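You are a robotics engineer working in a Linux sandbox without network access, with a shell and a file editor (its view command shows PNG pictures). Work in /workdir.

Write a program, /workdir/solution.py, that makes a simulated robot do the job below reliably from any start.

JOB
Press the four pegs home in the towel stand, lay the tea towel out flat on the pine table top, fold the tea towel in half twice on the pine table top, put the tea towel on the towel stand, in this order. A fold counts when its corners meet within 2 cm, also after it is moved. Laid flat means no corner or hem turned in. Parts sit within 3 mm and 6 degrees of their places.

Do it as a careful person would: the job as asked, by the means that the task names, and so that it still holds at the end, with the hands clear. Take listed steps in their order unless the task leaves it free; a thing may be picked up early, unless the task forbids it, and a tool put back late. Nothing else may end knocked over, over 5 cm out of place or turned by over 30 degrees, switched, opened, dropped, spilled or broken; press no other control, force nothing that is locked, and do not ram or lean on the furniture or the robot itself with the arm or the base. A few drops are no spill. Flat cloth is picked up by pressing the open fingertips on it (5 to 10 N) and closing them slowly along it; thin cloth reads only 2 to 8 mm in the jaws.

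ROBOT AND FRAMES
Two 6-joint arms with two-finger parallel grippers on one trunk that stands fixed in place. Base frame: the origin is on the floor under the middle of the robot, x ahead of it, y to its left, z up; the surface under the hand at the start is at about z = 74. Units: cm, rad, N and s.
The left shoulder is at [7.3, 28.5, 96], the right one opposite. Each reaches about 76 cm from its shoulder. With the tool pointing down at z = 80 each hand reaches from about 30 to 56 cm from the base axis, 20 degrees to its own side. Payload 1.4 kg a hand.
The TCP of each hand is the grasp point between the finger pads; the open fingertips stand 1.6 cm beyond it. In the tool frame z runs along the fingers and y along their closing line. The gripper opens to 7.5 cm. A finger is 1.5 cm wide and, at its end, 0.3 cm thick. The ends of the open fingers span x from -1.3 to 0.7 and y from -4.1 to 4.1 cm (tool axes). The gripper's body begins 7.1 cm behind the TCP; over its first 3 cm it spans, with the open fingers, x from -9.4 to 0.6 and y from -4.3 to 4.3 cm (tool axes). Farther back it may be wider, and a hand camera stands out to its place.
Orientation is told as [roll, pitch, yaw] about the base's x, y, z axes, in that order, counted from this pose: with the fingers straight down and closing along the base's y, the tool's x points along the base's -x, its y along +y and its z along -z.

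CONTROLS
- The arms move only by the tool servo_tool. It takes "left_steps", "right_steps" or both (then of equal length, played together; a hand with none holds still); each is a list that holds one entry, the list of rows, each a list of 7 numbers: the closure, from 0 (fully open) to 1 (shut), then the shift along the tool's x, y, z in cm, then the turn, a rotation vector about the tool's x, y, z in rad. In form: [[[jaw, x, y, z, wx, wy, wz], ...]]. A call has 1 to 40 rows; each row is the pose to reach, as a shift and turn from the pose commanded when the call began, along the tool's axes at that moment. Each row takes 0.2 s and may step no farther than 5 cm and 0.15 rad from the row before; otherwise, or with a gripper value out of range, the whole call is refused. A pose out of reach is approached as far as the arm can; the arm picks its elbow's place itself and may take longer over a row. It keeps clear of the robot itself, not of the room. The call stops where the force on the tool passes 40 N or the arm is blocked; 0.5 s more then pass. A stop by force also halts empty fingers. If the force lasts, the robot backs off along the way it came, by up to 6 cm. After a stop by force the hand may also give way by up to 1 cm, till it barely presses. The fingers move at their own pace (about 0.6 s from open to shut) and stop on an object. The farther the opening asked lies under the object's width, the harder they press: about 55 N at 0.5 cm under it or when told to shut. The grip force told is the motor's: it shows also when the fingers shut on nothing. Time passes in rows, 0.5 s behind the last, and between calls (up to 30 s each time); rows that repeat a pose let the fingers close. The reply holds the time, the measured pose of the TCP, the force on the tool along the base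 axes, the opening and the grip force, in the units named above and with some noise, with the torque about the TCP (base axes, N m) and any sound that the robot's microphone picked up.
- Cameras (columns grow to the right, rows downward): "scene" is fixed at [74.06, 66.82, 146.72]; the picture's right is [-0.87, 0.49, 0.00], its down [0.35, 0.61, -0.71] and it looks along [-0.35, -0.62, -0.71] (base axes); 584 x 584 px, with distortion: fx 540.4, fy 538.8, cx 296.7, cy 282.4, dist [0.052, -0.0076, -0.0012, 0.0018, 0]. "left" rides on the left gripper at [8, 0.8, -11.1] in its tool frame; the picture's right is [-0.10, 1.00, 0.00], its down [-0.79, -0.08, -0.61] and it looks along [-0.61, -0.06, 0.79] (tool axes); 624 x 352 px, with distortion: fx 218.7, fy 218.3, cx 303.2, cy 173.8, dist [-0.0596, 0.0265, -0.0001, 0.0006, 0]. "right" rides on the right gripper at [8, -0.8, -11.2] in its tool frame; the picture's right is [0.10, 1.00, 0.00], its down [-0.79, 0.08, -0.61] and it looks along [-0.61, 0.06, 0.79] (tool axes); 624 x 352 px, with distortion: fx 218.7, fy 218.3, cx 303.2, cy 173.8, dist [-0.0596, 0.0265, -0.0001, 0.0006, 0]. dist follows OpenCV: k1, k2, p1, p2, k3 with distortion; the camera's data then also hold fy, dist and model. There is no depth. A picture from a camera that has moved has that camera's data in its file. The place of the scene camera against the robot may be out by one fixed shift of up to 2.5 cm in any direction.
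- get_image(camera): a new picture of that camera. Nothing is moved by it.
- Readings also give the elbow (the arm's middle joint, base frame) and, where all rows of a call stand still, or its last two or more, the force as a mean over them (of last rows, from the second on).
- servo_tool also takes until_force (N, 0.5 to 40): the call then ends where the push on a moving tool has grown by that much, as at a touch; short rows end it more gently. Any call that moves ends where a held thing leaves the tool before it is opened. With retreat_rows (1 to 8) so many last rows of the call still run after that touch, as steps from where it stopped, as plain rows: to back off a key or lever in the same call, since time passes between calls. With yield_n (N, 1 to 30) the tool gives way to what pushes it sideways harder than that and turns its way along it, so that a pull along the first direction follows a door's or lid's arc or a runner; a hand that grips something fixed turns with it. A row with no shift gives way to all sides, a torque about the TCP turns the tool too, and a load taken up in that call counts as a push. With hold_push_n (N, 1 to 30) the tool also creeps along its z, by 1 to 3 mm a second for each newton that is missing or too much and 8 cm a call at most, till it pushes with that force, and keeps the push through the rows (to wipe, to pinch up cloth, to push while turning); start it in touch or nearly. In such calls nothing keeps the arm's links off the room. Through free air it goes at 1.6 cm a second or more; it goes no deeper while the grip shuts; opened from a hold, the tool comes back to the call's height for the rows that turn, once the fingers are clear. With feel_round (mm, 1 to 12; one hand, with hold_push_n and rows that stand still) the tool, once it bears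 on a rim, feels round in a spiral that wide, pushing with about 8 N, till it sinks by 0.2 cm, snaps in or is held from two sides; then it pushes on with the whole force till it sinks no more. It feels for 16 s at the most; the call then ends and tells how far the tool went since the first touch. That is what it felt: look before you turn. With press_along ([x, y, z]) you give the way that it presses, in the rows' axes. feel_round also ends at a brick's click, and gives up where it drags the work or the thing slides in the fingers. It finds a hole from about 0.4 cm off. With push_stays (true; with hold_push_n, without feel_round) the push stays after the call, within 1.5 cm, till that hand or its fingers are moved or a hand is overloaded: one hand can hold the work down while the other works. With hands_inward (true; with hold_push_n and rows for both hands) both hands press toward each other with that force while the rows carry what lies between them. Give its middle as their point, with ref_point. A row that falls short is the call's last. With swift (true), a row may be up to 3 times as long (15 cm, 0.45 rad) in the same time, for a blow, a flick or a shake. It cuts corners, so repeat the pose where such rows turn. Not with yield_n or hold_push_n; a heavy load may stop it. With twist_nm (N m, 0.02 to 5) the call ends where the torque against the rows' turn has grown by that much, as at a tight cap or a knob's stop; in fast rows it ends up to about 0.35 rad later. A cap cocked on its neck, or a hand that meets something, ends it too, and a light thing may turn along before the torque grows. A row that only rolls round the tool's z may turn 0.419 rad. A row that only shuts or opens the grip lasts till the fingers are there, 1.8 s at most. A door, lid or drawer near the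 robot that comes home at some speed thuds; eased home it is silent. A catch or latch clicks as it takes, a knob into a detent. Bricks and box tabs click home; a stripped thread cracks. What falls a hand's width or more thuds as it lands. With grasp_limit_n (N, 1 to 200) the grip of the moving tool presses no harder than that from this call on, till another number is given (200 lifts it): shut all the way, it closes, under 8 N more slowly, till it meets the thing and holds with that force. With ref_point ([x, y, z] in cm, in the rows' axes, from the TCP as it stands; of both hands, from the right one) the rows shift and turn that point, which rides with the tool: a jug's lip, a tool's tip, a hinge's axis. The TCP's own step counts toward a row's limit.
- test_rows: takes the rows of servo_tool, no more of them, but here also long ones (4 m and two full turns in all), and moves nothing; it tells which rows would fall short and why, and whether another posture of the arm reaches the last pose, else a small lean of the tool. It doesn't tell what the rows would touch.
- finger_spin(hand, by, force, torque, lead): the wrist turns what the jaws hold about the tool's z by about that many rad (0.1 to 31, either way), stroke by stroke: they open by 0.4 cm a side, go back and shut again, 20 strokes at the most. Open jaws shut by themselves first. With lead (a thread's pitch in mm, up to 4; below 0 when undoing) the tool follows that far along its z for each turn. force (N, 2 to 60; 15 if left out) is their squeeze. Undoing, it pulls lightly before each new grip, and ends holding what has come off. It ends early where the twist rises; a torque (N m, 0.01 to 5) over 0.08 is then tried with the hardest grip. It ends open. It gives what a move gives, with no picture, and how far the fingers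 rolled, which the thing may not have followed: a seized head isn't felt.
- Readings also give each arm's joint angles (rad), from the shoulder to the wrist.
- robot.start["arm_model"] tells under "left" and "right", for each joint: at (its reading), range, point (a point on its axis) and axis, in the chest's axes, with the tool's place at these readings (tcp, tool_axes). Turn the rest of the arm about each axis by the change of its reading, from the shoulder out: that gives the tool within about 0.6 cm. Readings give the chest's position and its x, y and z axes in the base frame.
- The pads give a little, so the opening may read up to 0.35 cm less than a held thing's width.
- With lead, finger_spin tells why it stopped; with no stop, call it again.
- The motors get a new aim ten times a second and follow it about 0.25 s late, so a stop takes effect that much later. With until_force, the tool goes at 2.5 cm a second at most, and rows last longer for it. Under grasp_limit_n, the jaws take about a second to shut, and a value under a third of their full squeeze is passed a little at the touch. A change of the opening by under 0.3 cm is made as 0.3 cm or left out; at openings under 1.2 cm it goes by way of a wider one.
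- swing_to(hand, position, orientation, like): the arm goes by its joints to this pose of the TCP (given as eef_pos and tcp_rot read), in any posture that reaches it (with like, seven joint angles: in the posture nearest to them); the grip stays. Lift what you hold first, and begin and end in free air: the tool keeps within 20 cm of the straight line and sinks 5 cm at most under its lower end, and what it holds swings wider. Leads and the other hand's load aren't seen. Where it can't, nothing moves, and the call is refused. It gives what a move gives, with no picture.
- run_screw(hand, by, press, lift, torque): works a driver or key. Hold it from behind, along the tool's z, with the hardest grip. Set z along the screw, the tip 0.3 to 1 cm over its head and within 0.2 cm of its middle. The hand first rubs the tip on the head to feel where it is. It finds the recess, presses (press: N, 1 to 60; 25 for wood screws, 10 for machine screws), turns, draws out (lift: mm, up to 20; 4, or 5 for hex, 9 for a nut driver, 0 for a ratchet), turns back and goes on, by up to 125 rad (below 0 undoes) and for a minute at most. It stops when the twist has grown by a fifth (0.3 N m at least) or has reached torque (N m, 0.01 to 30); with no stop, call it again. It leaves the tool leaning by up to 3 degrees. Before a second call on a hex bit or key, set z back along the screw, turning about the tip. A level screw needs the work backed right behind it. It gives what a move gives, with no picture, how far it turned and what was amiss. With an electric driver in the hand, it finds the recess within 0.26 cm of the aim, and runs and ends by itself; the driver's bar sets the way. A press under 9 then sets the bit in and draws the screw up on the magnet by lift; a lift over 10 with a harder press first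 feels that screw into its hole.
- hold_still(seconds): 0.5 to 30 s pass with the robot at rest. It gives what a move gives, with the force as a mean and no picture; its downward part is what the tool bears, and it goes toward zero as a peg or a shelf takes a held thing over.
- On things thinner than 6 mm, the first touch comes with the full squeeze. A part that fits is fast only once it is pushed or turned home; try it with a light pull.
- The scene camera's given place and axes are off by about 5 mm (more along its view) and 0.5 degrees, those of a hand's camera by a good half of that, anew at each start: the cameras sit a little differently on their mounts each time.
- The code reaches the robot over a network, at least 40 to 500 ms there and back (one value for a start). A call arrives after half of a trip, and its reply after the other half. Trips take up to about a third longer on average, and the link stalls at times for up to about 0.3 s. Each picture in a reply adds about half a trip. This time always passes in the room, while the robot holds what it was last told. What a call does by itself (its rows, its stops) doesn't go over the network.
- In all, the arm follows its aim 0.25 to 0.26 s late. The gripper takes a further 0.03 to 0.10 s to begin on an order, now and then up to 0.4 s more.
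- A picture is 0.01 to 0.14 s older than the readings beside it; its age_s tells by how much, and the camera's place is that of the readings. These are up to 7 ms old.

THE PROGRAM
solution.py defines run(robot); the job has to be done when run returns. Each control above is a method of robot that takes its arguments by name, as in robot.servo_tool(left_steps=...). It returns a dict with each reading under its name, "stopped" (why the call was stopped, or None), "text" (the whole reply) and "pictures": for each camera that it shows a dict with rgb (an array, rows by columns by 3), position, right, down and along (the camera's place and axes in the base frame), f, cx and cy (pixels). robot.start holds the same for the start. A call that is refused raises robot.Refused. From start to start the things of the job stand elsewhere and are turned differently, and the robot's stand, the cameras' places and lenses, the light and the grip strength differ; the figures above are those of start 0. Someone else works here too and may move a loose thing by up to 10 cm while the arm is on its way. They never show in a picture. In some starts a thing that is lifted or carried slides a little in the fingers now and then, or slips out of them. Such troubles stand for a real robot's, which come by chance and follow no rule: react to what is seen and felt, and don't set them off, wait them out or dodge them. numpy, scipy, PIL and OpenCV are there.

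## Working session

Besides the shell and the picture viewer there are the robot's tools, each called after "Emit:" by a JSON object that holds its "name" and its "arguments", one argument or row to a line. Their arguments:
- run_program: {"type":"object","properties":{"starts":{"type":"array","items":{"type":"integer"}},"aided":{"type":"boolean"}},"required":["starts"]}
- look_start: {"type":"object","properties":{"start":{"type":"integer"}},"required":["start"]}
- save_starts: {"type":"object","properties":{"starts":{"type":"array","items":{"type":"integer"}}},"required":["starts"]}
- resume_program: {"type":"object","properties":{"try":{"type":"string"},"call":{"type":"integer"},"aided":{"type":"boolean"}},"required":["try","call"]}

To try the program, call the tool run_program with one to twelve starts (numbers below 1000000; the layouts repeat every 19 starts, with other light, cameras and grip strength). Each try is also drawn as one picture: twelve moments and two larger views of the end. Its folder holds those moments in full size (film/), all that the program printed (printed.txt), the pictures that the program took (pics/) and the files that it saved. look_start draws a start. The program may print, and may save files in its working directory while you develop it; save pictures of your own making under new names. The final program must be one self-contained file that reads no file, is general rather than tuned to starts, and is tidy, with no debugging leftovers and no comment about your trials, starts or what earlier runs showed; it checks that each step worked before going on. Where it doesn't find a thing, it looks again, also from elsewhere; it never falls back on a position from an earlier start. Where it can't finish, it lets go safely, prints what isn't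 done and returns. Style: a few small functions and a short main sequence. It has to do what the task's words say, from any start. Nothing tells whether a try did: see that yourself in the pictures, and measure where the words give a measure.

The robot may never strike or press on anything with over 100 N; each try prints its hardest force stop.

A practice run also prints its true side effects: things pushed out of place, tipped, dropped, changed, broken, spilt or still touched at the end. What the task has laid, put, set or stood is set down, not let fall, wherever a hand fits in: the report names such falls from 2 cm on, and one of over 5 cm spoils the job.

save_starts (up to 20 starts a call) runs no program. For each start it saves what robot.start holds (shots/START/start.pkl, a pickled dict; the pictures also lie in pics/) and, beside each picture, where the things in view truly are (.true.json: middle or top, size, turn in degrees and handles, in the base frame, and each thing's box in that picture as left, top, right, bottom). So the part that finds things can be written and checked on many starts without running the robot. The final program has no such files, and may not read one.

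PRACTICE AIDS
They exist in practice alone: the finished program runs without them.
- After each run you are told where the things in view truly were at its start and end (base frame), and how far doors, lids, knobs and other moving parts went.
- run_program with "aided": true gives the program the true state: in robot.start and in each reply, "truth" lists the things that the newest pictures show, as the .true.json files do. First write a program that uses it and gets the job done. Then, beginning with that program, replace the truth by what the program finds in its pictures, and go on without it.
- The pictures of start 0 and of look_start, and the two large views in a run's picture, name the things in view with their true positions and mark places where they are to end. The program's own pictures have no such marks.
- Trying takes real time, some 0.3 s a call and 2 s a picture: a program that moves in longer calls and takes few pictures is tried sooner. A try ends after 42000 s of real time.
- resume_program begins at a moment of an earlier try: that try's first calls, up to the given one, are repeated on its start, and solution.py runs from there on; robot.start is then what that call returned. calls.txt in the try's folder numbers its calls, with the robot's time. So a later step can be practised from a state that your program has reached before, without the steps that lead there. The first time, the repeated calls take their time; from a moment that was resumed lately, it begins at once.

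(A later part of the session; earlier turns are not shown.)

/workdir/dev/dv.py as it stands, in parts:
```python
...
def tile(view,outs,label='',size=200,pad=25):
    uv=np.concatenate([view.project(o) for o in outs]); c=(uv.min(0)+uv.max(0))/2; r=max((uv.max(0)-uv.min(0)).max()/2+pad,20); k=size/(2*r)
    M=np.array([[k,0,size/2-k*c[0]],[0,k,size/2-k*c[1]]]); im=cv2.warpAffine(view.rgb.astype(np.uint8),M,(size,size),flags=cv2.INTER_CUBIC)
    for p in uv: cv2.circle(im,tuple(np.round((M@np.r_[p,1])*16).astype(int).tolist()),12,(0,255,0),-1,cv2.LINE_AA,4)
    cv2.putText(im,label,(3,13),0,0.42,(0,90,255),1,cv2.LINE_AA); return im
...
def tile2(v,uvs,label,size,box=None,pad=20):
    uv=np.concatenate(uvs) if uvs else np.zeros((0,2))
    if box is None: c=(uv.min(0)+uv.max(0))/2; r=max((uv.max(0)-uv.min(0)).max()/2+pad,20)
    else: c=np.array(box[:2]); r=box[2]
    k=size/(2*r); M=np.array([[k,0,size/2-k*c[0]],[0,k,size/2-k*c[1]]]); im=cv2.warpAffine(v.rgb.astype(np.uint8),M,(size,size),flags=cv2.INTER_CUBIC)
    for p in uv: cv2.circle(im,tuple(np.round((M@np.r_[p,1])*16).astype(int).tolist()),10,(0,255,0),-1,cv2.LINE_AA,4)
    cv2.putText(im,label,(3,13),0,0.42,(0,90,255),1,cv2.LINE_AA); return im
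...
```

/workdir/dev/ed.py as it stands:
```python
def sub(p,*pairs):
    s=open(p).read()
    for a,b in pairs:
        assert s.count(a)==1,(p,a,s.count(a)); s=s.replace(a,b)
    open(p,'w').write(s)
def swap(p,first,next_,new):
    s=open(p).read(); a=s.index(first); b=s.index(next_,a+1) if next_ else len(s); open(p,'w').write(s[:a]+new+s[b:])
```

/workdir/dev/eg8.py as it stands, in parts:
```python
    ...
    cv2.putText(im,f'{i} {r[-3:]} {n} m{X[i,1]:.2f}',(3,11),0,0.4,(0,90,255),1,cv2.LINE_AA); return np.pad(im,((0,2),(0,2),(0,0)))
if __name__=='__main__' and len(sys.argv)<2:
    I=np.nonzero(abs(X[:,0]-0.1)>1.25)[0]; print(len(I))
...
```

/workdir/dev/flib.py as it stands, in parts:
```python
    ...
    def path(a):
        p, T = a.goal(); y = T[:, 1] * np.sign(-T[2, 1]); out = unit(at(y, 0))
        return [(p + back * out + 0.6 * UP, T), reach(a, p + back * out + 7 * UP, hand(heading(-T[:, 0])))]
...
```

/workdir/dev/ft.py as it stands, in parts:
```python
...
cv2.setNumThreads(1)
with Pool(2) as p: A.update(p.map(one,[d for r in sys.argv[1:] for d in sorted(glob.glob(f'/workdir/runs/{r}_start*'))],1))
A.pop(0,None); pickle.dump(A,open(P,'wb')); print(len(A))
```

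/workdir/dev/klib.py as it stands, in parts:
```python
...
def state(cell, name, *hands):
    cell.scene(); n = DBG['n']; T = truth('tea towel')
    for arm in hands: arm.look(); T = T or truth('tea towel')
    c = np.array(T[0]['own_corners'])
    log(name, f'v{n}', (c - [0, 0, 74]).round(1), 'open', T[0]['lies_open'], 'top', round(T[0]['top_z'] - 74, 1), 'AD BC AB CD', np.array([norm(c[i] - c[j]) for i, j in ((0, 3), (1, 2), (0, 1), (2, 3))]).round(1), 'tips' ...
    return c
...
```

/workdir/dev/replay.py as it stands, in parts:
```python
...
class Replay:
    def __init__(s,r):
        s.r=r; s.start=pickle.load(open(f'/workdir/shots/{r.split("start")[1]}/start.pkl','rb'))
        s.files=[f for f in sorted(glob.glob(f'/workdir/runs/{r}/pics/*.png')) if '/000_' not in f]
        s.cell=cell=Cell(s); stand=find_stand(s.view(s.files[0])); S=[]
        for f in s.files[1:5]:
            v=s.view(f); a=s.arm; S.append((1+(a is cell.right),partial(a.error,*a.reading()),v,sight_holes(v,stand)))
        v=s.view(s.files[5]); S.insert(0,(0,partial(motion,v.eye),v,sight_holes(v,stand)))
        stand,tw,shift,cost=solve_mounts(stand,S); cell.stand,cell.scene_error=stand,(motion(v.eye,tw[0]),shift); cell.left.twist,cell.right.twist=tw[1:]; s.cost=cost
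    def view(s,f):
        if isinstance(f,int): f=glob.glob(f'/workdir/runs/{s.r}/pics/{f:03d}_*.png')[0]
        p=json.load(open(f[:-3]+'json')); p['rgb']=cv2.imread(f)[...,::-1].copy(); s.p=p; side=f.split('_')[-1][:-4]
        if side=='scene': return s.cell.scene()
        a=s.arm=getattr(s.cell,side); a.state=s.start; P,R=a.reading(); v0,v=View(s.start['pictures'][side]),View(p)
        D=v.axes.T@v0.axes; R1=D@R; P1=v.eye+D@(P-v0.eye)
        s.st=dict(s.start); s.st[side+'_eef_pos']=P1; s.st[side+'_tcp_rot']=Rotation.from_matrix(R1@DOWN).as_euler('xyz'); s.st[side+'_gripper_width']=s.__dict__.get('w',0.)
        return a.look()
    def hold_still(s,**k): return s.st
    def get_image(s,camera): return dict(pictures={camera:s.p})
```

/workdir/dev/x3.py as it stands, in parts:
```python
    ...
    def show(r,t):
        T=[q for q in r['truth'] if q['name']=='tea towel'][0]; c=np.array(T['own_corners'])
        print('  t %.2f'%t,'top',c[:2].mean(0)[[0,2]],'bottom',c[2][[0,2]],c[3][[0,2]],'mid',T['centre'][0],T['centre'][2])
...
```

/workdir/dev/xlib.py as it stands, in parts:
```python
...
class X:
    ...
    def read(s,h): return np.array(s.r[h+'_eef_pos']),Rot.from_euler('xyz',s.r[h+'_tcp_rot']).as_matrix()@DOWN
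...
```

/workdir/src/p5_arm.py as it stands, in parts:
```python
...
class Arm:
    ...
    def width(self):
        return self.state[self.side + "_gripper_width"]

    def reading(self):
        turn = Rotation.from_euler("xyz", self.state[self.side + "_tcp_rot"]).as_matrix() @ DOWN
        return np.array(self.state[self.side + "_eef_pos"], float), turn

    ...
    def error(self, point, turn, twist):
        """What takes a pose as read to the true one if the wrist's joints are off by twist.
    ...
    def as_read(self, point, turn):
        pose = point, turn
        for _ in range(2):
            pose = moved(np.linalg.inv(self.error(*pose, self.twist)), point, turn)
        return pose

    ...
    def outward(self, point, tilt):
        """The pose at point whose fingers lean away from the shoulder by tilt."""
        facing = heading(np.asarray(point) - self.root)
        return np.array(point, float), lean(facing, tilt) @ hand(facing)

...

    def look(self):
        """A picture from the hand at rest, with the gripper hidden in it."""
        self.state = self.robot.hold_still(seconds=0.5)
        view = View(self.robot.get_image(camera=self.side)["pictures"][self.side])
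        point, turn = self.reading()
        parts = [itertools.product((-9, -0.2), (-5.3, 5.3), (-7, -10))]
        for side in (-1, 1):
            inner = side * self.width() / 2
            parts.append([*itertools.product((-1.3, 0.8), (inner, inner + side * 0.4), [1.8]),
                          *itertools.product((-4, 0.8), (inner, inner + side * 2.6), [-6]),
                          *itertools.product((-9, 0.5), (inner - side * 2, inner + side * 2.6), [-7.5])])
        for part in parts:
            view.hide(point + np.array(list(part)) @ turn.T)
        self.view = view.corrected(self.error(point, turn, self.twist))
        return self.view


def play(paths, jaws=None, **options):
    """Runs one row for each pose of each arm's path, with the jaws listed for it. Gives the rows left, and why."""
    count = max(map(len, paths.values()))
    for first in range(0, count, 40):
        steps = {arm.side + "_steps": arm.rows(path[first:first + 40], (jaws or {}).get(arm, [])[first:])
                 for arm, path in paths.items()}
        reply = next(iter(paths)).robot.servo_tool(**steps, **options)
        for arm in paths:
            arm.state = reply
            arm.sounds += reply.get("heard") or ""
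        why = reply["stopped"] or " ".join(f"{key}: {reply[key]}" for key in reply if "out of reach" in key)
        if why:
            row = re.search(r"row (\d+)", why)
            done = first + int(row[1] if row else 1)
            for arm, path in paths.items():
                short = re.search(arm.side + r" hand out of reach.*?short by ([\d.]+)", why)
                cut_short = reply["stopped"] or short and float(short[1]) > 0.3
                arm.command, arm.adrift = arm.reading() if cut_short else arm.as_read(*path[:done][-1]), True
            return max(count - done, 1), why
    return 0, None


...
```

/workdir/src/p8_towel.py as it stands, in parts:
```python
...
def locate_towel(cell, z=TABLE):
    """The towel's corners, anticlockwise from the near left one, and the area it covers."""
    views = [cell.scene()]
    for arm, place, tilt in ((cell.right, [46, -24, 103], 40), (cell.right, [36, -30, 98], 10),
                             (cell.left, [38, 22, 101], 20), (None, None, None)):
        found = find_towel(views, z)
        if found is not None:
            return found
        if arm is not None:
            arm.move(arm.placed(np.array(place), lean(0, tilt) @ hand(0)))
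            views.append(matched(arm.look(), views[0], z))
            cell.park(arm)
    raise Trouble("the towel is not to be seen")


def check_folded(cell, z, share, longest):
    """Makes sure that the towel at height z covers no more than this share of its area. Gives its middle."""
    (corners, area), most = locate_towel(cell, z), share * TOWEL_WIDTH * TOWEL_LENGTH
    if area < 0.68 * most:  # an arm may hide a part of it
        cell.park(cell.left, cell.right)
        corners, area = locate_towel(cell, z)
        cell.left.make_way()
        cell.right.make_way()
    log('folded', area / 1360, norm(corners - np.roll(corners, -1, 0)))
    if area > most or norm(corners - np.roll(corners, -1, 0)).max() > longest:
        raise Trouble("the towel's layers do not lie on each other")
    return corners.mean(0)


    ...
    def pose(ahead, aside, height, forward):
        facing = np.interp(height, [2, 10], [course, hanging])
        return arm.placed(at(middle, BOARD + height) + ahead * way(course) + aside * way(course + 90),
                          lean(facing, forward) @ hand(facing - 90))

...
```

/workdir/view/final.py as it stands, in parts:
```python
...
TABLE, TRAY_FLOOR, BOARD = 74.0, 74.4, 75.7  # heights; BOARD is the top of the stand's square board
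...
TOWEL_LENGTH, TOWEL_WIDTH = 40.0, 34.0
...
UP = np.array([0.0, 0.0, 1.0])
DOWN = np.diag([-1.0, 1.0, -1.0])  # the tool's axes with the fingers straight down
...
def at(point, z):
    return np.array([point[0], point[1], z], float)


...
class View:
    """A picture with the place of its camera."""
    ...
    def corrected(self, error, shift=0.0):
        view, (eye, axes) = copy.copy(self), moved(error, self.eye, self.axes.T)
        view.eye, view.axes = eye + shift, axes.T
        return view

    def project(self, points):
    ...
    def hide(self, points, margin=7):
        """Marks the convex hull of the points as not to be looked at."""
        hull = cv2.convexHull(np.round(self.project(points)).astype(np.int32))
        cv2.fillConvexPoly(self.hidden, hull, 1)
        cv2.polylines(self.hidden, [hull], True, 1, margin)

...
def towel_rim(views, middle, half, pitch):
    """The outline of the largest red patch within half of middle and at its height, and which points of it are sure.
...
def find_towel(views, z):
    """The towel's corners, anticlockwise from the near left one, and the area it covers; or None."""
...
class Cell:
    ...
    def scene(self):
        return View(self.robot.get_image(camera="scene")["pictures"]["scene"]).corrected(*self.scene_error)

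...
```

Emit:
{"name": "run_program", "arguments": {
  "starts": [371,372,373,374,375,376,377,378,379,380,381,382]
}}

```text
start 371: the program ran to its end; ended at 849 s after 536 calls; force stops 0; side effects: none; picture: runs/175_start371/film.png
truly, at the start (base frame, cm): towel stand middle [51.4, 29.5, 74.8], turned -75.0 degrees; pine peg middle [36.8, -19.6, 77.4], turned -87.0 degrees; pine peg middle [37.1, -24.8, 77.4], turned -87.0 degrees; pine peg middle [37.3, -30.0, 77.4], turned -87.0 degrees; pine peg middle [37.6, -35.2, 77.4], turned -87.0 degrees; tea towel middle [58.4, -30.1, 75.2], its own corners [[44.1, -16.2, 74.1], [46.0, -40.5, 74.1], [71.2, -42.8, 74.1], [70.9, -19.5, 74.1]], 48% lying open; pine table top top [69.5, 40.0, 74.0], turned -90.0 degrees; towel stand top [51.4, 29.5, 75.7], turned -75.0 degrees; peg tray middle [37.2, -27.4, 74.6], turned -87.0 degrees
truly, at the end (base frame, cm): towel stand middle [51.2, 29.4, 74.8], turned -74.0 degrees; pine peg middle [36.1, 37.9, 77.5], turned -7.0 degrees; pine peg middle [59.7, 44.4, 77.5], turned 0.0 degrees; pine peg middle [66.2, 20.9, 77.5], turned -15.0 degrees; pine peg middle [42.6, 14.4, 77.5], turned -12.0 degrees; tea towel middle [50.7, 30.3, 76.2], its own corners [[40.1, 24.1, 76.3], [40.3, 23.8, 75.8], [39.9, 24.3, 75.9], [40.2, 24.6, 76.1]], 27% lying open; pine table top top [69.5, 40.0, 74.0], turned -90.0 degrees; towel stand top [51.2, 29.4, 75.7], turned -74.0 degrees; peg tray middle [37.2, -27.4, 74.6], turned -87.0 degrees

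start 372: the program ran to its end; ended at 772 s after 542 calls; force stops 0; side effects: none; picture: runs/175_start372/film.png
truly, at the start (base frame, cm): towel stand middle [51.5, 37.4, 74.8], turned -100.0 degrees; pine peg middle [36.8, -21.0, 77.4], turned -94.0 degrees; pine peg middle [36.4, -26.2, 77.4], turned -94.0 degrees; pine peg middle [36.1, -31.4, 77.4], turned -94.0 degrees; pine peg middle [35.8, -36.5, 77.4], turned -94.0 degrees; tea towel middle [58.4, -30.1, 75.2], its own corners [[44.1, -16.2, 74.1], [46.0, -40.5, 74.1], [71.2, -42.8, 74.1], [70.9, -19.5, 74.1]], 48% lying open; pine table top top [69.5, 40.0, 74.0], turned -90.0 degrees; towel stand top [51.5, 37.4, 75.7], turned -100.0 degrees; peg tray middle [36.3, -28.8, 74.6], turned -94.0 degrees
truly, at the end (base frame, cm): towel stand middle [51.5, 37.4, 74.8], turned -100.0 degrees; pine peg middle [41.6, 51.6, 77.5], turned 11.0 degrees; pine peg middle [65.7, 47.2, 77.5], turned -1.0 degrees; pine peg middle [61.3, 23.1, 77.6], turned -17.0 degrees; pine peg middle [37.2, 27.5, 77.5], turned 3.0 degrees; tea towel middle [51.8, 36.6, 76.3], its own corners [[40.1, 34.4, 76.3], [40.5, 32.9, 75.8], [39.5, 33.7, 75.8], [39.9, 33.8, 76.3]], 28% lying open; pine table top top [69.5, 40.0, 74.0], turned -90.0 degrees; towel stand top [51.5, 37.4, 75.7], turned -100.0 degrees; peg tray middle [36.3, -28.8, 74.6], turned -94.0 degrees

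start 373: the program ran to its end; ended at 937 s after 572 calls; force stops 0; side effects: none; picture: runs/175_start373/film.png
truly, at the start (base frame, cm): towel stand middle [51.6, 34.6, 74.8], turned -71.0 degrees; pine peg middle [36.3, -24.1, 77.4], turned -87.0 degrees; pine peg middle [36.5, -29.3, 77.4], turned -87.0 degrees; pine peg middle [36.7, -34.5, 77.4], turned -87.0 degrees; pine peg middle [37.0, -39.7, 77.4], turned -87.0 degrees; tea towel middle [58.4, -30.1, 75.2], its own corners [[44.1, -16.2, 74.1], [46.0, -40.5, 74.1], [71.2, -42.8, 74.1], [70.9, -19.5, 74.1]], 48% lying open; pine table top top [69.5, 40.0, 74.0], turned -90.0 degrees; towel stand top [51.6, 34.6, 75.7], turned -71.0 degrees; peg tray middle [36.6, -31.9, 74.6], turned -87.0 degrees
truly, at the end (base frame, cm): towel stand middle [51.5, 34.7, 74.8], turned -71.0 degrees; pine peg middle [59.1, 50.2, 77.5], turned 5.0 degrees; pine peg middle [36.0, 42.2, 77.5], turned 16.0 degrees; pine peg middle [67.1, 27.1, 77.5], turned 7.0 degrees; pine peg middle [44.0, 19.1, 77.5], turned -3.0 degrees; tea towel middle [52.8, 35.6, 76.2], its own corners [[42.1, 28.8, 76.2], [42.0, 29.4, 75.8], [41.7, 30.0, 75.9], [42.2, 29.8, 76.1]], 27% lying open; pine table top top [69.5, 40.0, 74.0], turned -90.0 degrees; towel stand top [51.5, 34.7, 75.7], turned -71.0 degrees; peg tray middle [36.6, -31.9, 74.6], turned -87.0 degrees

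start 374: the program ran to its end; ended at 1474 s after 767 calls; force stops 0; side effects: none; picture: runs/175_start374/film.png
truly, at the start (base frame, cm): towel stand middle [51.1, 26.8, 74.8], turned -111.0 degrees; pine peg middle [37.1, -19.8, 77.4], turned -92.0 degrees; pine peg middle [36.9, -25.0, 77.4], turned -92.0 degrees; pine peg middle [36.7, -30.2, 77.4], turned -92.0 degrees; pine peg middle [36.5, -35.4, 77.4], turned -92.0 degrees; tea towel middle [58.4, -30.1, 75.2], its own corners [[44.1, -16.2, 74.1], [46.0, -40.5, 74.1], [71.2, -42.8, 74.1], [70.9, -19.5, 74.1]], 48% lying open; pine table top top [69.5, 40.0, 74.0], turned -90.0 degrees; towel stand top [51.1, 26.8, 75.7], turned -111.0 degrees; peg tray middle [36.8, -27.6, 74.6], turned -92.0 degrees
truly, at the end (base frame, cm): towel stand middle [50.7, 26.8, 74.8], turned -111.0 degrees; pine peg middle [35.0, 19.7, 77.5], turned -45.0 degrees; pine peg middle [66.5, 33.8, 77.5], turned -15.0 degrees; pine peg middle [43.7, 42.5, 77.5], turned 8.0 degrees; pine peg middle [57.7, 11.0, 77.6], turned -18.0 degrees; tea towel middle [50.6, 27.0, 76.2], its own corners [[38.2, 26.5, 76.2], [38.6, 26.5, 75.8], [38.3, 27.0, 76.0], [38.3, 26.7, 76.0]], 27% lying open; pine table top top [69.5, 40.0, 74.0], turned -90.0 degrees; towel stand top [50.7, 26.8, 75.7], turned -111.0 degrees; peg tray middle [36.8, -27.6, 74.6], turned -92.0 degrees
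Beginning the fold again: the towel's lower half does not come to lie straight.

start 375: the program ran to its end; ended at 831 s after 598 calls; force stops 0; side effects: none; picture: runs/175_start375/film.png
truly, at the start (base frame, cm): towel stand middle [52.2, 27.8, 74.8], turned -106.0 degrees; pine peg middle [36.8, -23.6, 77.4], turned -91.0 degrees; pine peg middle [36.7, -28.8, 77.4], turned -91.0 degrees; pine peg middle [36.6, -34.0, 77.4], turned -91.0 degrees; pine peg middle [36.5, -39.2, 77.4], turned -91.0 degrees; tea towel middle [58.4, -30.1, 75.2], its own corners [[44.1, -16.2, 74.1], [46.0, -40.5, 74.1], [71.2, -42.8, 74.1], [70.9, -19.5, 74.1]], 48% lying open; pine table top top [69.5, 40.0, 74.0], turned -90.0 degrees; towel stand top [52.2, 27.8, 75.7], turned -106.0 degrees; peg tray middle [36.6, -31.4, 74.6], turned -91.0 degrees
truly, at the end (base frame, cm): towel stand middle [51.8, 27.7, 74.8], turned -106.0 degrees; pine peg middle [66.9, 36.2, 77.5], turned -14.0 degrees; pine peg middle [43.3, 42.8, 77.5], turned 5.0 degrees; pine peg middle [60.2, 12.7, 77.5], turned -17.0 degrees; pine peg middle [36.7, 19.3, 77.5], turned -7.0 degrees; tea towel middle [53.4, 27.9, 76.5], its own corners [[41.0, 28.2, 76.2], [41.8, 29.2, 75.8], [41.6, 29.3, 76.0], [41.6, 29.1, 76.2]], 26% lying open; pine table top top [69.5, 40.0, 74.0], turned -90.0 degrees; towel stand top [51.8, 27.7, 75.7], turned -106.0 degrees; peg tray middle [36.6, -31.4, 74.6], turned -91.0 degrees

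start 376: the program ran to its end; ended at 462 s after 350 calls; force stops 0; side effects: none; picture: runs/175_start376/film.png
truly, at the start (base frame, cm): towel stand middle [51.7, 41.1, 74.8], turned -104.0 degrees; pine peg middle [36.8, -19.1, 77.4], turned -89.0 degrees; pine peg middle [36.9, -24.3, 77.4], turned -89.0 degrees; pine peg middle [36.9, -29.5, 77.4], turned -89.0 degrees; pine peg middle [37.0, -34.7, 77.4], turned -89.0 degrees; tea towel middle [58.4, -30.1, 75.2], its own corners [[44.1, -16.2, 74.1], [46.0, -40.5, 74.1], [71.2, -42.8, 74.1], [70.9, -19.5, 74.1]], 48% lying open; pine table top top [69.5, 40.0, 74.0], turned -90.0 degrees; towel stand top [51.7, 41.1, 75.7], turned -104.0 degrees; peg tray middle [36.9, -26.9, 74.6], turned -89.0 degrees
truly, at the end (base frame, cm): towel stand middle [51.6, 41.1, 74.8], turned -104.0 degrees; pine peg middle [60.5, 26.3, 77.5], turned -29.0 degrees; pine peg middle [66.4, 50.0, 77.5], turned 2.0 degrees; pine peg middle [42.7, 55.9, 77.5], turned 25.0 degrees; pine peg middle [36.8, 32.2, 77.5], turned 7.0 degrees; tea towel middle [58.4, -30.1, 75.2], its own corners [[44.1, -16.2, 74.1], [46.0, -40.5, 74.1], [71.2, -42.8, 74.1], [70.9, -19.5, 74.1]], 48% lying open; pine table top top [69.5, 40.0, 74.0], turned -90.0 degrees; towel stand top [51.6, 41.1, 75.7], turned -104.0 degrees; peg tray middle [36.9, -26.9, 74.6], turned -89.0 degrees
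Laying the towel out again: a corner of the towel is not to be seen.
Laying the towel out again: a corner of the towel is not to be seen.
Laying the towel out again: a corner of the towel is not to be seen.
Laying the towel out again: a corner of the towel is not to be seen.
Stopped because the towel does not come to lie flat. Not done: lay the towel out flat; fold it in half; fold it in half again; put it on the stand.

start 377: the program ran to its end; ended at 869 s after 534 calls; force stops 0; side effects: none; picture: runs/175_start377/film.png
truly, at the start (base frame, cm): towel stand middle [49.5, 39.2, 74.8], turned -81.0 degrees; pine peg middle [36.6, -23.7, 77.4], turned -91.0 degrees; pine peg middle [36.5, -28.9, 77.4], turned -91.0 degrees; pine peg middle [36.4, -34.1, 77.4], turned -91.0 degrees; pine peg middle [36.3, -39.3, 77.4], turned -91.0 degrees; tea towel middle [58.4, -30.1, 75.2], its own corners [[44.1, -16.2, 74.1], [46.0, -40.5, 74.1], [71.2, -42.8, 74.1], [70.9, -19.5, 74.1]], 48% lying open; pine table top top [69.5, 40.0, 74.0], turned -90.0 degrees; towel stand top [49.5, 39.2, 75.7], turned -81.0 degrees; peg tray middle [36.4, -31.5, 74.6], turned -91.0 degrees
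truly, at the end (base frame, cm): towel stand middle [49.3, 39.1, 74.8], turned -81.0 degrees; pine peg middle [35.4, 49.2, 77.5], turned 15.0 degrees; pine peg middle [59.5, 53.0, 77.5], turned 9.0 degrees; pine peg middle [63.3, 28.9, 77.5], turned 1.0 degrees; pine peg middle [39.1, 25.1, 77.5], turned 2.0 degrees; tea towel middle [50.6, 38.8, 76.4], its own corners [[39.7, 35.2, 76.3], [39.9, 35.6, 75.8], [38.8, 34.4, 75.8], [39.0, 34.7, 76.1]], 28% lying open; pine table top top [69.5, 40.0, 74.0], turned -90.0 degrees; towel stand top [49.3, 39.1, 75.7], turned -81.0 degrees; peg tray middle [36.4, -31.5, 74.6], turned -91.0 degrees

start 378: the program ran to its end; ended at 969 s after 564 calls; force stops 0; side effects: none; picture: runs/175_start378/film.png
truly, at the start (base frame, cm): towel stand middle [49.2, 34.2, 74.8], turned -74.0 degrees; pine peg middle [37.0, -23.4, 77.4], turned -89.0 degrees; pine peg middle [37.1, -28.6, 77.4], turned -89.0 degrees; pine peg middle [37.1, -33.8, 77.4], turned -89.0 degrees; pine peg middle [37.2, -39.0, 77.4], turned -89.0 degrees; tea towel middle [58.4, -30.1, 75.2], its own corners [[44.1, -16.2, 74.1], [46.0, -40.5, 74.1], [71.2, -42.8, 74.1], [70.9, -19.5, 74.1]], 48% lying open; pine table top top [69.5, 40.0, 74.0], turned -90.0 degrees; towel stand top [49.2, 34.2, 75.7], turned -74.0 degrees; peg tray middle [37.1, -31.2, 74.6], turned -89.0 degrees
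truly, at the end (base frame, cm): towel stand middle [49.1, 34.2, 74.8], turned -74.0 degrees; pine peg middle [34.0, 42.6, 77.5], turned 6.0 degrees; pine peg middle [57.6, 49.2, 77.5], turned 8.0 degrees; pine peg middle [64.1, 25.7, 77.5], turned -2.0 degrees; pine peg middle [40.6, 19.3, 77.5], turned -6.0 degrees; tea towel middle [50.4, 33.3, 76.1], its own corners [[38.5, 29.0, 76.3], [38.7, 30.0, 75.8], [38.6, 30.1, 76.0], [38.7, 30.5, 76.1]], 27% lying open; pine table top top [69.5, 40.0, 74.0], turned -90.0 degrees; towel stand top [49.1, 34.2, 75.7], turned -74.0 degrees; peg tray middle [37.1, -31.2, 74.6], turned -89.0 degrees

start 379: the program ran to its end; ended at 862 s after 563 calls; force stops 0; side effects: none; picture: runs/175_start379/film.png
truly, at the start (base frame, cm): towel stand middle [51.1, 36.0, 74.8], turned -68.0 degrees; pine peg middle [37.5, -20.9, 77.4], turned -89.0 degrees; pine peg middle [37.6, -26.1, 77.4], turned -89.0 degrees; pine peg middle [37.7, -31.3, 77.4], turned -89.0 degrees; pine peg middle [37.8, -36.5, 77.4], turned -89.0 degrees; tea towel middle [58.4, -30.1, 75.2], its own corners [[44.1, -16.2, 74.1], [46.0, -40.5, 74.1], [71.2, -42.8, 74.1], [70.9, -19.5, 74.1]], 48% lying open; pine table top top [69.5, 40.0, 74.0], turned -90.0 degrees; towel stand top [51.1, 36.0, 75.7], turned -68.0 degrees; peg tray middle [37.7, -28.7, 74.6], turned -89.0 degrees
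truly, at the end (base frame, cm): towel stand middle [50.9, 36.0, 74.8], turned -68.0 degrees; pine peg middle [66.9, 29.3, 77.6], turned -22.0 degrees; pine peg middle [57.6, 51.9, 77.5], turned 6.0 degrees; pine peg middle [35.0, 42.7, 77.5], turned 20.0 degrees; pine peg middle [44.3, 20.1, 77.5], turned -7.0 degrees; tea towel middle [51.9, 36.5, 76.2], its own corners [[42.3, 29.4, 76.4], [41.7, 31.5, 75.8], [41.3, 29.4, 75.8], [41.5, 29.1, 76.0]], 28% lying open; pine table top top [69.5, 40.0, 74.0], turned -90.0 degrees; towel stand top [50.9, 36.0, 75.7], turned -68.0 degrees; peg tray middle [37.7, -28.7, 74.6], turned -89.0 degrees

start 380: the program ran to its end; ended at 845 s after 561 calls; force stops 0; side effects: none; picture: runs/175_start380/film.png
truly, at the start (base frame, cm): towel stand middle [47.8, 27.0, 74.8], turned -93.0 degrees; pine peg middle [35.9, -19.9, 77.4], turned -88.0 degrees; pine peg middle [36.2, -25.0, 77.4], turned -88.0 degrees; pine peg middle [36.4, -30.2, 77.4], turned -88.0 degrees; pine peg middle [36.6, -35.4, 77.4], turned -88.0 degrees; tea towel middle [58.4, -30.1, 75.2], its own corners [[44.1, -16.2, 74.1], [46.0, -40.5, 74.1], [71.2, -42.8, 74.1], [70.9, -19.5, 74.1]], 48% lying open; pine table top top [69.5, 40.0, 74.0], turned -90.0 degrees; towel stand top [47.8, 27.0, 75.7], turned -93.0 degrees; peg tray middle [36.3, -27.6, 74.6], turned -88.0 degrees
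truly, at the end (base frame, cm): towel stand middle [47.8, 27.0, 74.8], turned -94.0 degrees; pine peg middle [36.4, 40.0, 77.5], turned -4.0 degrees; pine peg middle [60.7, 38.5, 77.5], turned -7.0 degrees; pine peg middle [59.2, 14.1, 77.5], turned -18.0 degrees; pine peg middle [34.8, 15.7, 77.5], turned -19.0 degrees; tea towel middle [48.6, 27.0, 76.3], its own corners [[36.4, 25.6, 76.2], [36.5, 25.5, 75.8], [36.3, 25.9, 75.9], [36.5, 25.8, 76.1]], 27% lying open; pine table top top [69.5, 40.0, 74.0], turned -90.0 degrees; towel stand top [47.8, 27.0, 75.7], turned -94.0 degrees; peg tray middle [36.3, -27.7, 74.6], turned -88.0 degrees

start 381: the program ran to its end; ended at 934 s after 527 calls; force stops 0; side effects: none; picture: runs/175_start381/film.png
truly, at the start (base frame, cm): towel stand middle [51.6, 34.0, 74.8], turned -111.0 degrees; pine peg middle [37.6, -23.8, 77.4], turned -94.0 degrees; pine peg middle [37.2, -29.0, 77.4], turned -94.0 degrees; pine peg middle [36.9, -34.2, 77.4], turned -94.0 degrees; pine peg middle [36.5, -39.4, 77.4], turned -94.0 degrees; tea towel middle [58.4, -30.1, 75.2], its own corners [[44.1, -16.2, 74.1], [46.0, -40.5, 74.1], [71.2, -42.8, 74.1], [70.9, -19.5, 74.1]], 48% lying open; pine table top top [69.5, 40.0, 74.0], turned -90.0 degrees; towel stand top [51.6, 34.0, 75.7], turned -111.0 degrees; peg tray middle [37.1, -31.6, 74.6], turned -94.0 degrees
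truly, at the end (base frame, cm): towel stand middle [51.4, 34.0, 74.8], turned -111.0 degrees; pine peg middle [44.4, 49.8, 77.5], turned 7.0 degrees; pine peg middle [67.2, 41.1, 77.5], turned -3.0 degrees; pine peg middle [35.6, 26.9, 77.5], turned -8.0 degrees; pine peg middle [58.5, 18.3, 77.5], turned -3.0 degrees; tea towel middle [51.6, 35.1, 76.5], its own corners [[39.0, 32.7, 76.1], [40.5, 32.7, 75.8], [40.5, 33.0, 75.9], [39.4, 33.3, 75.8]], 26% lying open; pine table top top [69.5, 40.0, 74.0], turned -90.0 degrees; towel stand top [51.4, 34.0, 75.7], turned -111.0 degrees; peg tray middle [37.1, -31.6, 74.6], turned -94.0 degrees

start 382: the program ran to its end; ended at 799 s after 538 calls; force stops 0; side effects: none; picture: runs/175_start382/film.png
truly, at the start (base frame, cm): towel stand middle [49.7, 41.4, 74.8], turned -82.0 degrees; pine peg middle [37.3, -19.6, 77.4], turned -95.0 degrees; pine peg middle [36.9, -24.8, 77.4], turned -95.0 degrees; pine peg middle [36.5, -30.0, 77.4], turned -95.0 degrees; pine peg middle [36.0, -35.2, 77.4], turned -95.0 degrees; tea towel middle [58.4, -30.1, 75.2], its own corners [[44.1, -16.2, 74.1], [46.0, -40.5, 74.1], [71.2, -42.8, 74.1], [70.9, -19.5, 74.1]], 48% lying open; pine table top top [69.5, 40.0, 74.0], turned -90.0 degrees; towel stand top [49.7, 41.4, 75.7], turned -82.0 degrees; peg tray middle [36.7, -27.4, 74.6], turned -95.0 degrees
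truly, at the end (base frame, cm): towel stand middle [49.6, 41.4, 74.8], turned -82.0 degrees; pine peg middle [35.9, 51.8, 77.5], turned 7.0 degrees; pine peg middle [60.1, 55.1, 77.5], turned 3.0 degrees; pine peg middle [63.4, 30.9, 77.5], turned -14.0 degrees; pine peg middle [39.2, 27.6, 77.5], turned 4.0 degrees; tea towel middle [50.3, 41.5, 76.5], its own corners [[38.8, 37.0, 76.3], [38.8, 38.5, 75.8], [38.8, 38.9, 75.9], [38.7, 38.1, 76.1]], 25% lying open; pine table top top [69.5, 40.0, 74.0], turned -90.0 degrees; towel stand top [49.6, 41.4, 75.7], turned -82.0 degrees; peg tray middle [36.7, -27.4, 74.6], turned -94.0 degrees
```

Emit:
{"name": "save_starts", "arguments": {
  "starts": [371,372,373,374,375,376,377,378,379,380,381,382]
}}

```text
shots/371: start.pkl, pics/000_scene.true.json, pics/000_right.true.json, pics/000_left.true.json
shots/372: start.pkl, pics/000_scene.true.json, pics/000_right.true.json, pics/000_left.true.json
shots/373: start.pkl, pics/000_scene.true.json, pics/000_right.true.json, pics/000_left.true.json
shots/374: start.pkl, pics/000_scene.true.json, pics/000_right.true.json, pics/000_left.true.json
shots/375: start.pkl, pics/000_scene.true.json, pics/000_right.true.json, pics/000_left.true.json
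shots/376: start.pkl, pics/000_scene.true.json, pics/000_right.true.json, pics/000_left.true.json
shots/377: start.pkl, pics/000_scene.true.json, pics/000_right.true.json, pics/000_left.true.json
shots/378: start.pkl, pics/000_scene.true.json, pics/000_right.true.json, pics/000_left.true.json
shots/379: start.pkl, pics/000_scene.true.json, pics/000_right.true.json, pics/000_left.true.json
shots/380: start.pkl, pics/000_scene.true.json, pics/000_right.true.json, pics/000_left.true.json
shots/381: start.pkl, pics/000_scene.true.json, pics/000_right.true.json, pics/000_left.true.json
shots/382: start.pkl, pics/000_scene.true.json, pics/000_right.true.json, pics/000_left.true.json
```

```bash
cd /workdir; cat >> dev/ends.txt <<'E'
371 [[40.1, 24.1, 76.3], [40.3, 23.8, 75.8], [39.9, 24.3, 75.9], [40.2, 24.6, 76.1]]
372 [[40.1, 34.4, 76.3], [40.5, 32.9, 75.8], [39.5, 33.7, 75.8], [39.9, 33.8, 76.3]]
373 [[42.1, 28.8, 76.2], [42.0, 29.4, 75.8], [41.7, 30.0, 75.9], [42.2, 29.8, 76.1]]
374 [[38.2, 26.5, 76.2], [38.6, 26.5, 75.8], [38.3, 27.0, 76.0], [38.3, 26.7, 76.0]]
375 [[41.0, 28.2, 76.2], [41.8, 29.2, 75.8], [41.6, 29.3, 76.0], [41.6, 29.1, 76.2]]
377 [[39.7, 35.2, 76.3], [39.9, 35.6, 75.8], [38.8, 34.4, 75.8], [39.0, 34.7, 76.1]]
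378 [[38.5, 29.0, 76.3], [38.7, 30.0, 75.8], [38.6, 30.1, 76.0], [38.7, 30.5, 76.1]]
379 [[42.3, 29.4, 76.4], [41.7, 31.5, 75.8], [41.3, 29.4, 75.8], [41.5, 29.1, 76.0]]
380 [[36.4, 25.6, 76.2], [36.5, 25.5, 75.8], [36.3, 25.9, 75.9], [36.5, 25.8, 76.1]]
381 [[39.0, 32.7, 76.1], [40.5, 32.7, 75.8], [40.5, 33.0, 75.9], [39.4, 33.3, 75.8]]
382 [[38.8, 37.0, 76.3], [38.8, 38.5, 75.8], [38.8, 38.9, 75.9], [38.7, 38.1, 76.1]]
E
python3 dev/st5.py 371 | head -13; for s in 371 372 373 374 375 376 377 378 379 380 381 382; do echo -n "$s "; ls runs/175_start$s/pics | grep png | tail -48 | sed 's/.*_\(.\).*/\1/' | tr -d '\n'; echo; done; ls runs/175_start376/pics | grep png | tail -32 | tr '\n' ' '
```

```text
            A-D u,w  B-C u,w  top-bottom u,w
    371 10 [ 0.1 -0.5  0.6 -0.3 -0.1  0.3] 0.81
    372 11 [-0.2  0.6  1.3 -0.1 -0.4  0.7] 1.55
    373 12 [ 0.2 -1.0  0.5 -0.5  0.4 -0.3] 1.26
    374 13 [ 0.1 -0.2  0.6 -0.1 -0.0 -0.2] 0.58
    375 14 [ 0.3 -1.1  0.2  0.1  0.2 -0.7] 1.28
    377 16 [ 0.4  0.8  0.4  1.6  0.0 -0.0] 1.63
    378 17 [ 0.4 -1.5  0.1 -0.1  0.1 -0.3] 1.51
    379 18 [ 0.7  0.5 -0.2  2.1  0.7 -1.0] 2.41
    380  0 [ 0.1 -0.2  0.4 -0.2  0.0  0.0] 0.45
    381  1 [ 0.0 -0.7  0.2 -0.2 -1.1 -0.7] 1.53
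    382  2 [ 0.6 -1.0  0.2 -0.4  0.4 -1.1] 1.9
mean [ 0.24 -0.38  0.38  0.18  0.02 -0.30] sd [ 0.23  0.71  0.35  0.81  0.46  0.51]
371 lllllllrrrssrrrrllssrrrrrlllrlrsrrrlrlrlsslllsls
372 lllrrrssrrrrllsrsrrrrrrlllrlrlrsrrrlrlrlsslllsls
373 lllrrrssrrrrrllsrsrrrrrlllrlrlrsrrrlrlrlsslllsls
374 lrlrlrsrrrrrrrllssrrrrrrrlllrlrsrrrlrlrlsslllsls
375 rrssrrrrllssrrrrrrlllrlrlrlrlrsrrrlrlrlssllllsls
376 lllllllsrrrrslllllllrrrssrrrrrsrrrrrsrrrrrsrrrrr
377 lrrrssrrrrrllssrrrrlllrlrlrlrlrsrrrlrlrlsslllsls
378 rrssrrrrllssrrrrrllllrlrlrlrlrsrrrlrlrlssllllsls
379 rrrssrrrrllssrrrrrlllrlrlrlrlrsrrrlrlrlssslllsls
380 lrrrssrrrrrlllsrsrrrrrrrlllrlrsrrrlrlrlssllllsls
381 llllllllrrrssrrrrllssrrrrlllrlrsrrrlrlrlsslllsls
382 lllrrrssrrrrllssrrrrllllrlrlrlrsrrrlrlrlsslllsls
250_left.png 253_left.png 256_left.png 259_left.png 270_right.png 273_right.png 277_right.png 279_scene.png 280_scene.png 283_right.png 286_right.png 289_right.png 292_right.png 295_right.png 305_scene.png 308_right.png 311_right.png 314_right.png 317_right.png 320_right.png 330_scene.png 333_right.png 336_right.png 339_right.png 342_right.png 345_right.png 355_scene.png 358_right.png 361_right.png 364_right.png 367_right.png 370_right.png 
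```

```bash
cd /workdir; cat > /tmp/t.py <<'E'
exec(open('/workdir/dev/replay.py').read())
R=Replay('175_start376'); print(R.cost,R.cell.stand); v=R.view(280); c,a=find_towel([v],TABLE); print(c,a)
rim,_=towel_rim([v],np.array([62,8,74.]),66,0.2)
T=[tile(v,[rim[::3],c],'280',400)]; R.w=3.75
for n in (283,286):
    v=R.view(n); T.append(tile2(v,[v.project(c)],str(n),400,(312,176,250)))
show(T,3)
E
python3 /tmp/t.py
```

```text
4.6856263088816945 [ 52.13  41.25 -14.01]
[[ 44.6 -17.2  74. ]
 [ 54.8 -45.8  74. ]
 [ 71.8 -42.8  74. ]
 [ 71.  -20.   74. ]] 600.2999818802164
```

View /workdir/view/a.png

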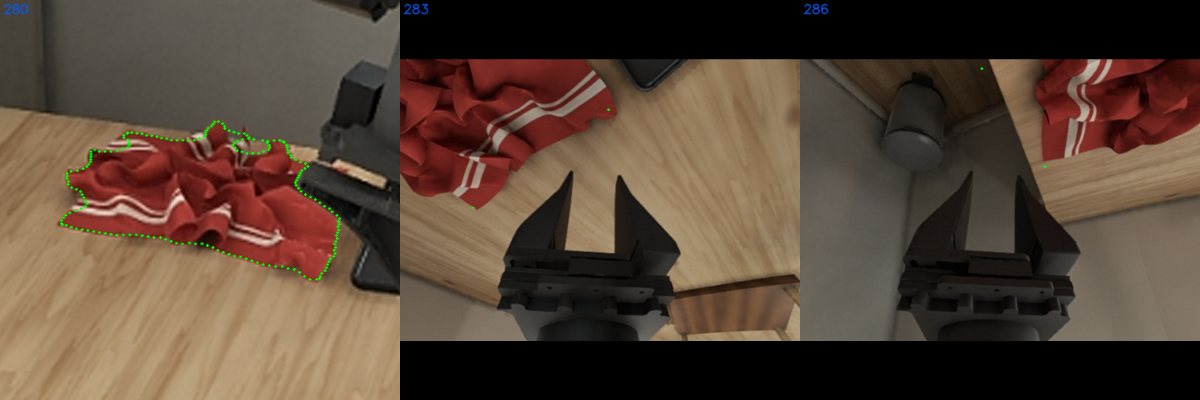

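```bash
cd /workdir; cat > /tmp/e.py <<'E'
exec(open('dev/ed.py').read())
s=open('src/p5_arm.py').read(); a,b=s.index('    def look(self):'),s.index('def play(')
s=s[:a]+'''    def gripper_parts(self, point, turn):
        """The corners of the gripper's body and fingers at this pose."""
        parts = [itertools.product((-9, -0.2), (-5.3, 5.3), (-7, -10))]
        for side in (-1, 1):
            inner = side * self.width() / 2
            parts.append([*itertools.product((-1.3, 0.8), (inner, inner + side * 0.4), [1.8]),
                          *itertools.product((-4, 0.8), (inner, inner + side * 2.6), [-6]),
                          *itertools.product((-9, 0.5), (inner - side * 2, inner + side * 2.6), [-7.5])])
        return [point + np.array(list(part)) @ turn.T for part in parts]

    def hide_in(self, view):
        """Marks what the gripper, its camera and the wrist cover in another camera's view."""
        point, turn = self.pose()
        wrist = np.array(list(itertools.product((-9, 11), (-4, 4), (-10, -22))))
        for part in *self.gripper_parts(point, turn), point + wrist @ turn.T:
            view.hide(part)

    def look(self):
        """A picture from the hand at rest, with the gripper hidden in it."""
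        self.state = self.robot.hold_still(seconds=0.5)
        view = View(self.robot.get_image(camera=self.side)["pictures"][self.side])
        for part in self.gripper_parts(*self.reading()):
            view.hide(part)
        self.view = view.corrected(self.error(*self.reading(), self.twist))
        return self.view


'''+s[b:]; open('src/p5_arm.py','w').write(s)
sub('src/p8_towel.py',('''    views = [cell.scene()]
''','''    views = [cell.scene()]
    cell.left.hide_in(views[0])
    cell.right.hide_in(views[0])
'''),('''    (corners, area), most = locate_towel(cell, z), share * TOWEL_WIDTH * TOWEL_LENGTH
''','''    (corners, area), most = find_towel([cell.scene()], z) or (None, 0), share * TOWEL_WIDTH * TOWEL_LENGTH
'''))
E
python3 /tmp/e.py; cat > dev/hm.py <<'E'
exec(open('/workdir/dev/replay.py').read())
from multiprocessing import Pool
import os
def park(R):
    for a in (R.cell.left,R.cell.right):
        P,T=a.as_read(*a.outward(at([29, 0.85 * a.root[1]], 99), 10)); a.state=dict(R.start); a.state[a.side+'_eef_pos']=P-0.4*UP; a.state[a.side+'_tcp_rot']=Rotation.from_matrix(T@DOWN).as_euler('xyz'); a.state[a.side+'_gripper_width']=3.
def one(d):
    r=d.split('/')[-1]
    if not os.path.exists('/workdir/shots/'+r[-3:]): return []
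    R=Replay(r); F=R.files; side=''.join(f.split('_')[-1][0] for f in F); i=side.index('rrrss')+4; O=[]
    for k in [j for j in range(i,len(F)) if side[j]=='s'][:2]:
        v=R.view(F[k]); a=find_towel([v],TABLE); park(R); R.cell.left.hide_in(v); R.cell.right.hide_in(v); b=find_towel([v],TABLE)
        if b is None:
            v.rgb[v.hidden>0]=v.rgb[v.hidden>0]*0.8+[0,0,60]
            O.append(tile(v,[np.array([[40,0,74],[40,-45,74],[75,-45,74],[75,0,74.]])],f'{r[-3:]} {k-i} {a is not None}',200))
    return O
if __name__=='__main__' and len(sys.argv)>1:
    cv2.setNumThreads(1)
    with Pool(2) as p: T=sum(p.map(one,[d for r in sys.argv[1:] for d in sorted(glob.glob(f'/workdir/runs/{r}_start*'))],1),[])
    print(len(T)); show(T,6)
E
OMP_NUM_THREADS=1 python3 dev/hm.py 149 166 170 172 175
```

```text
36
```

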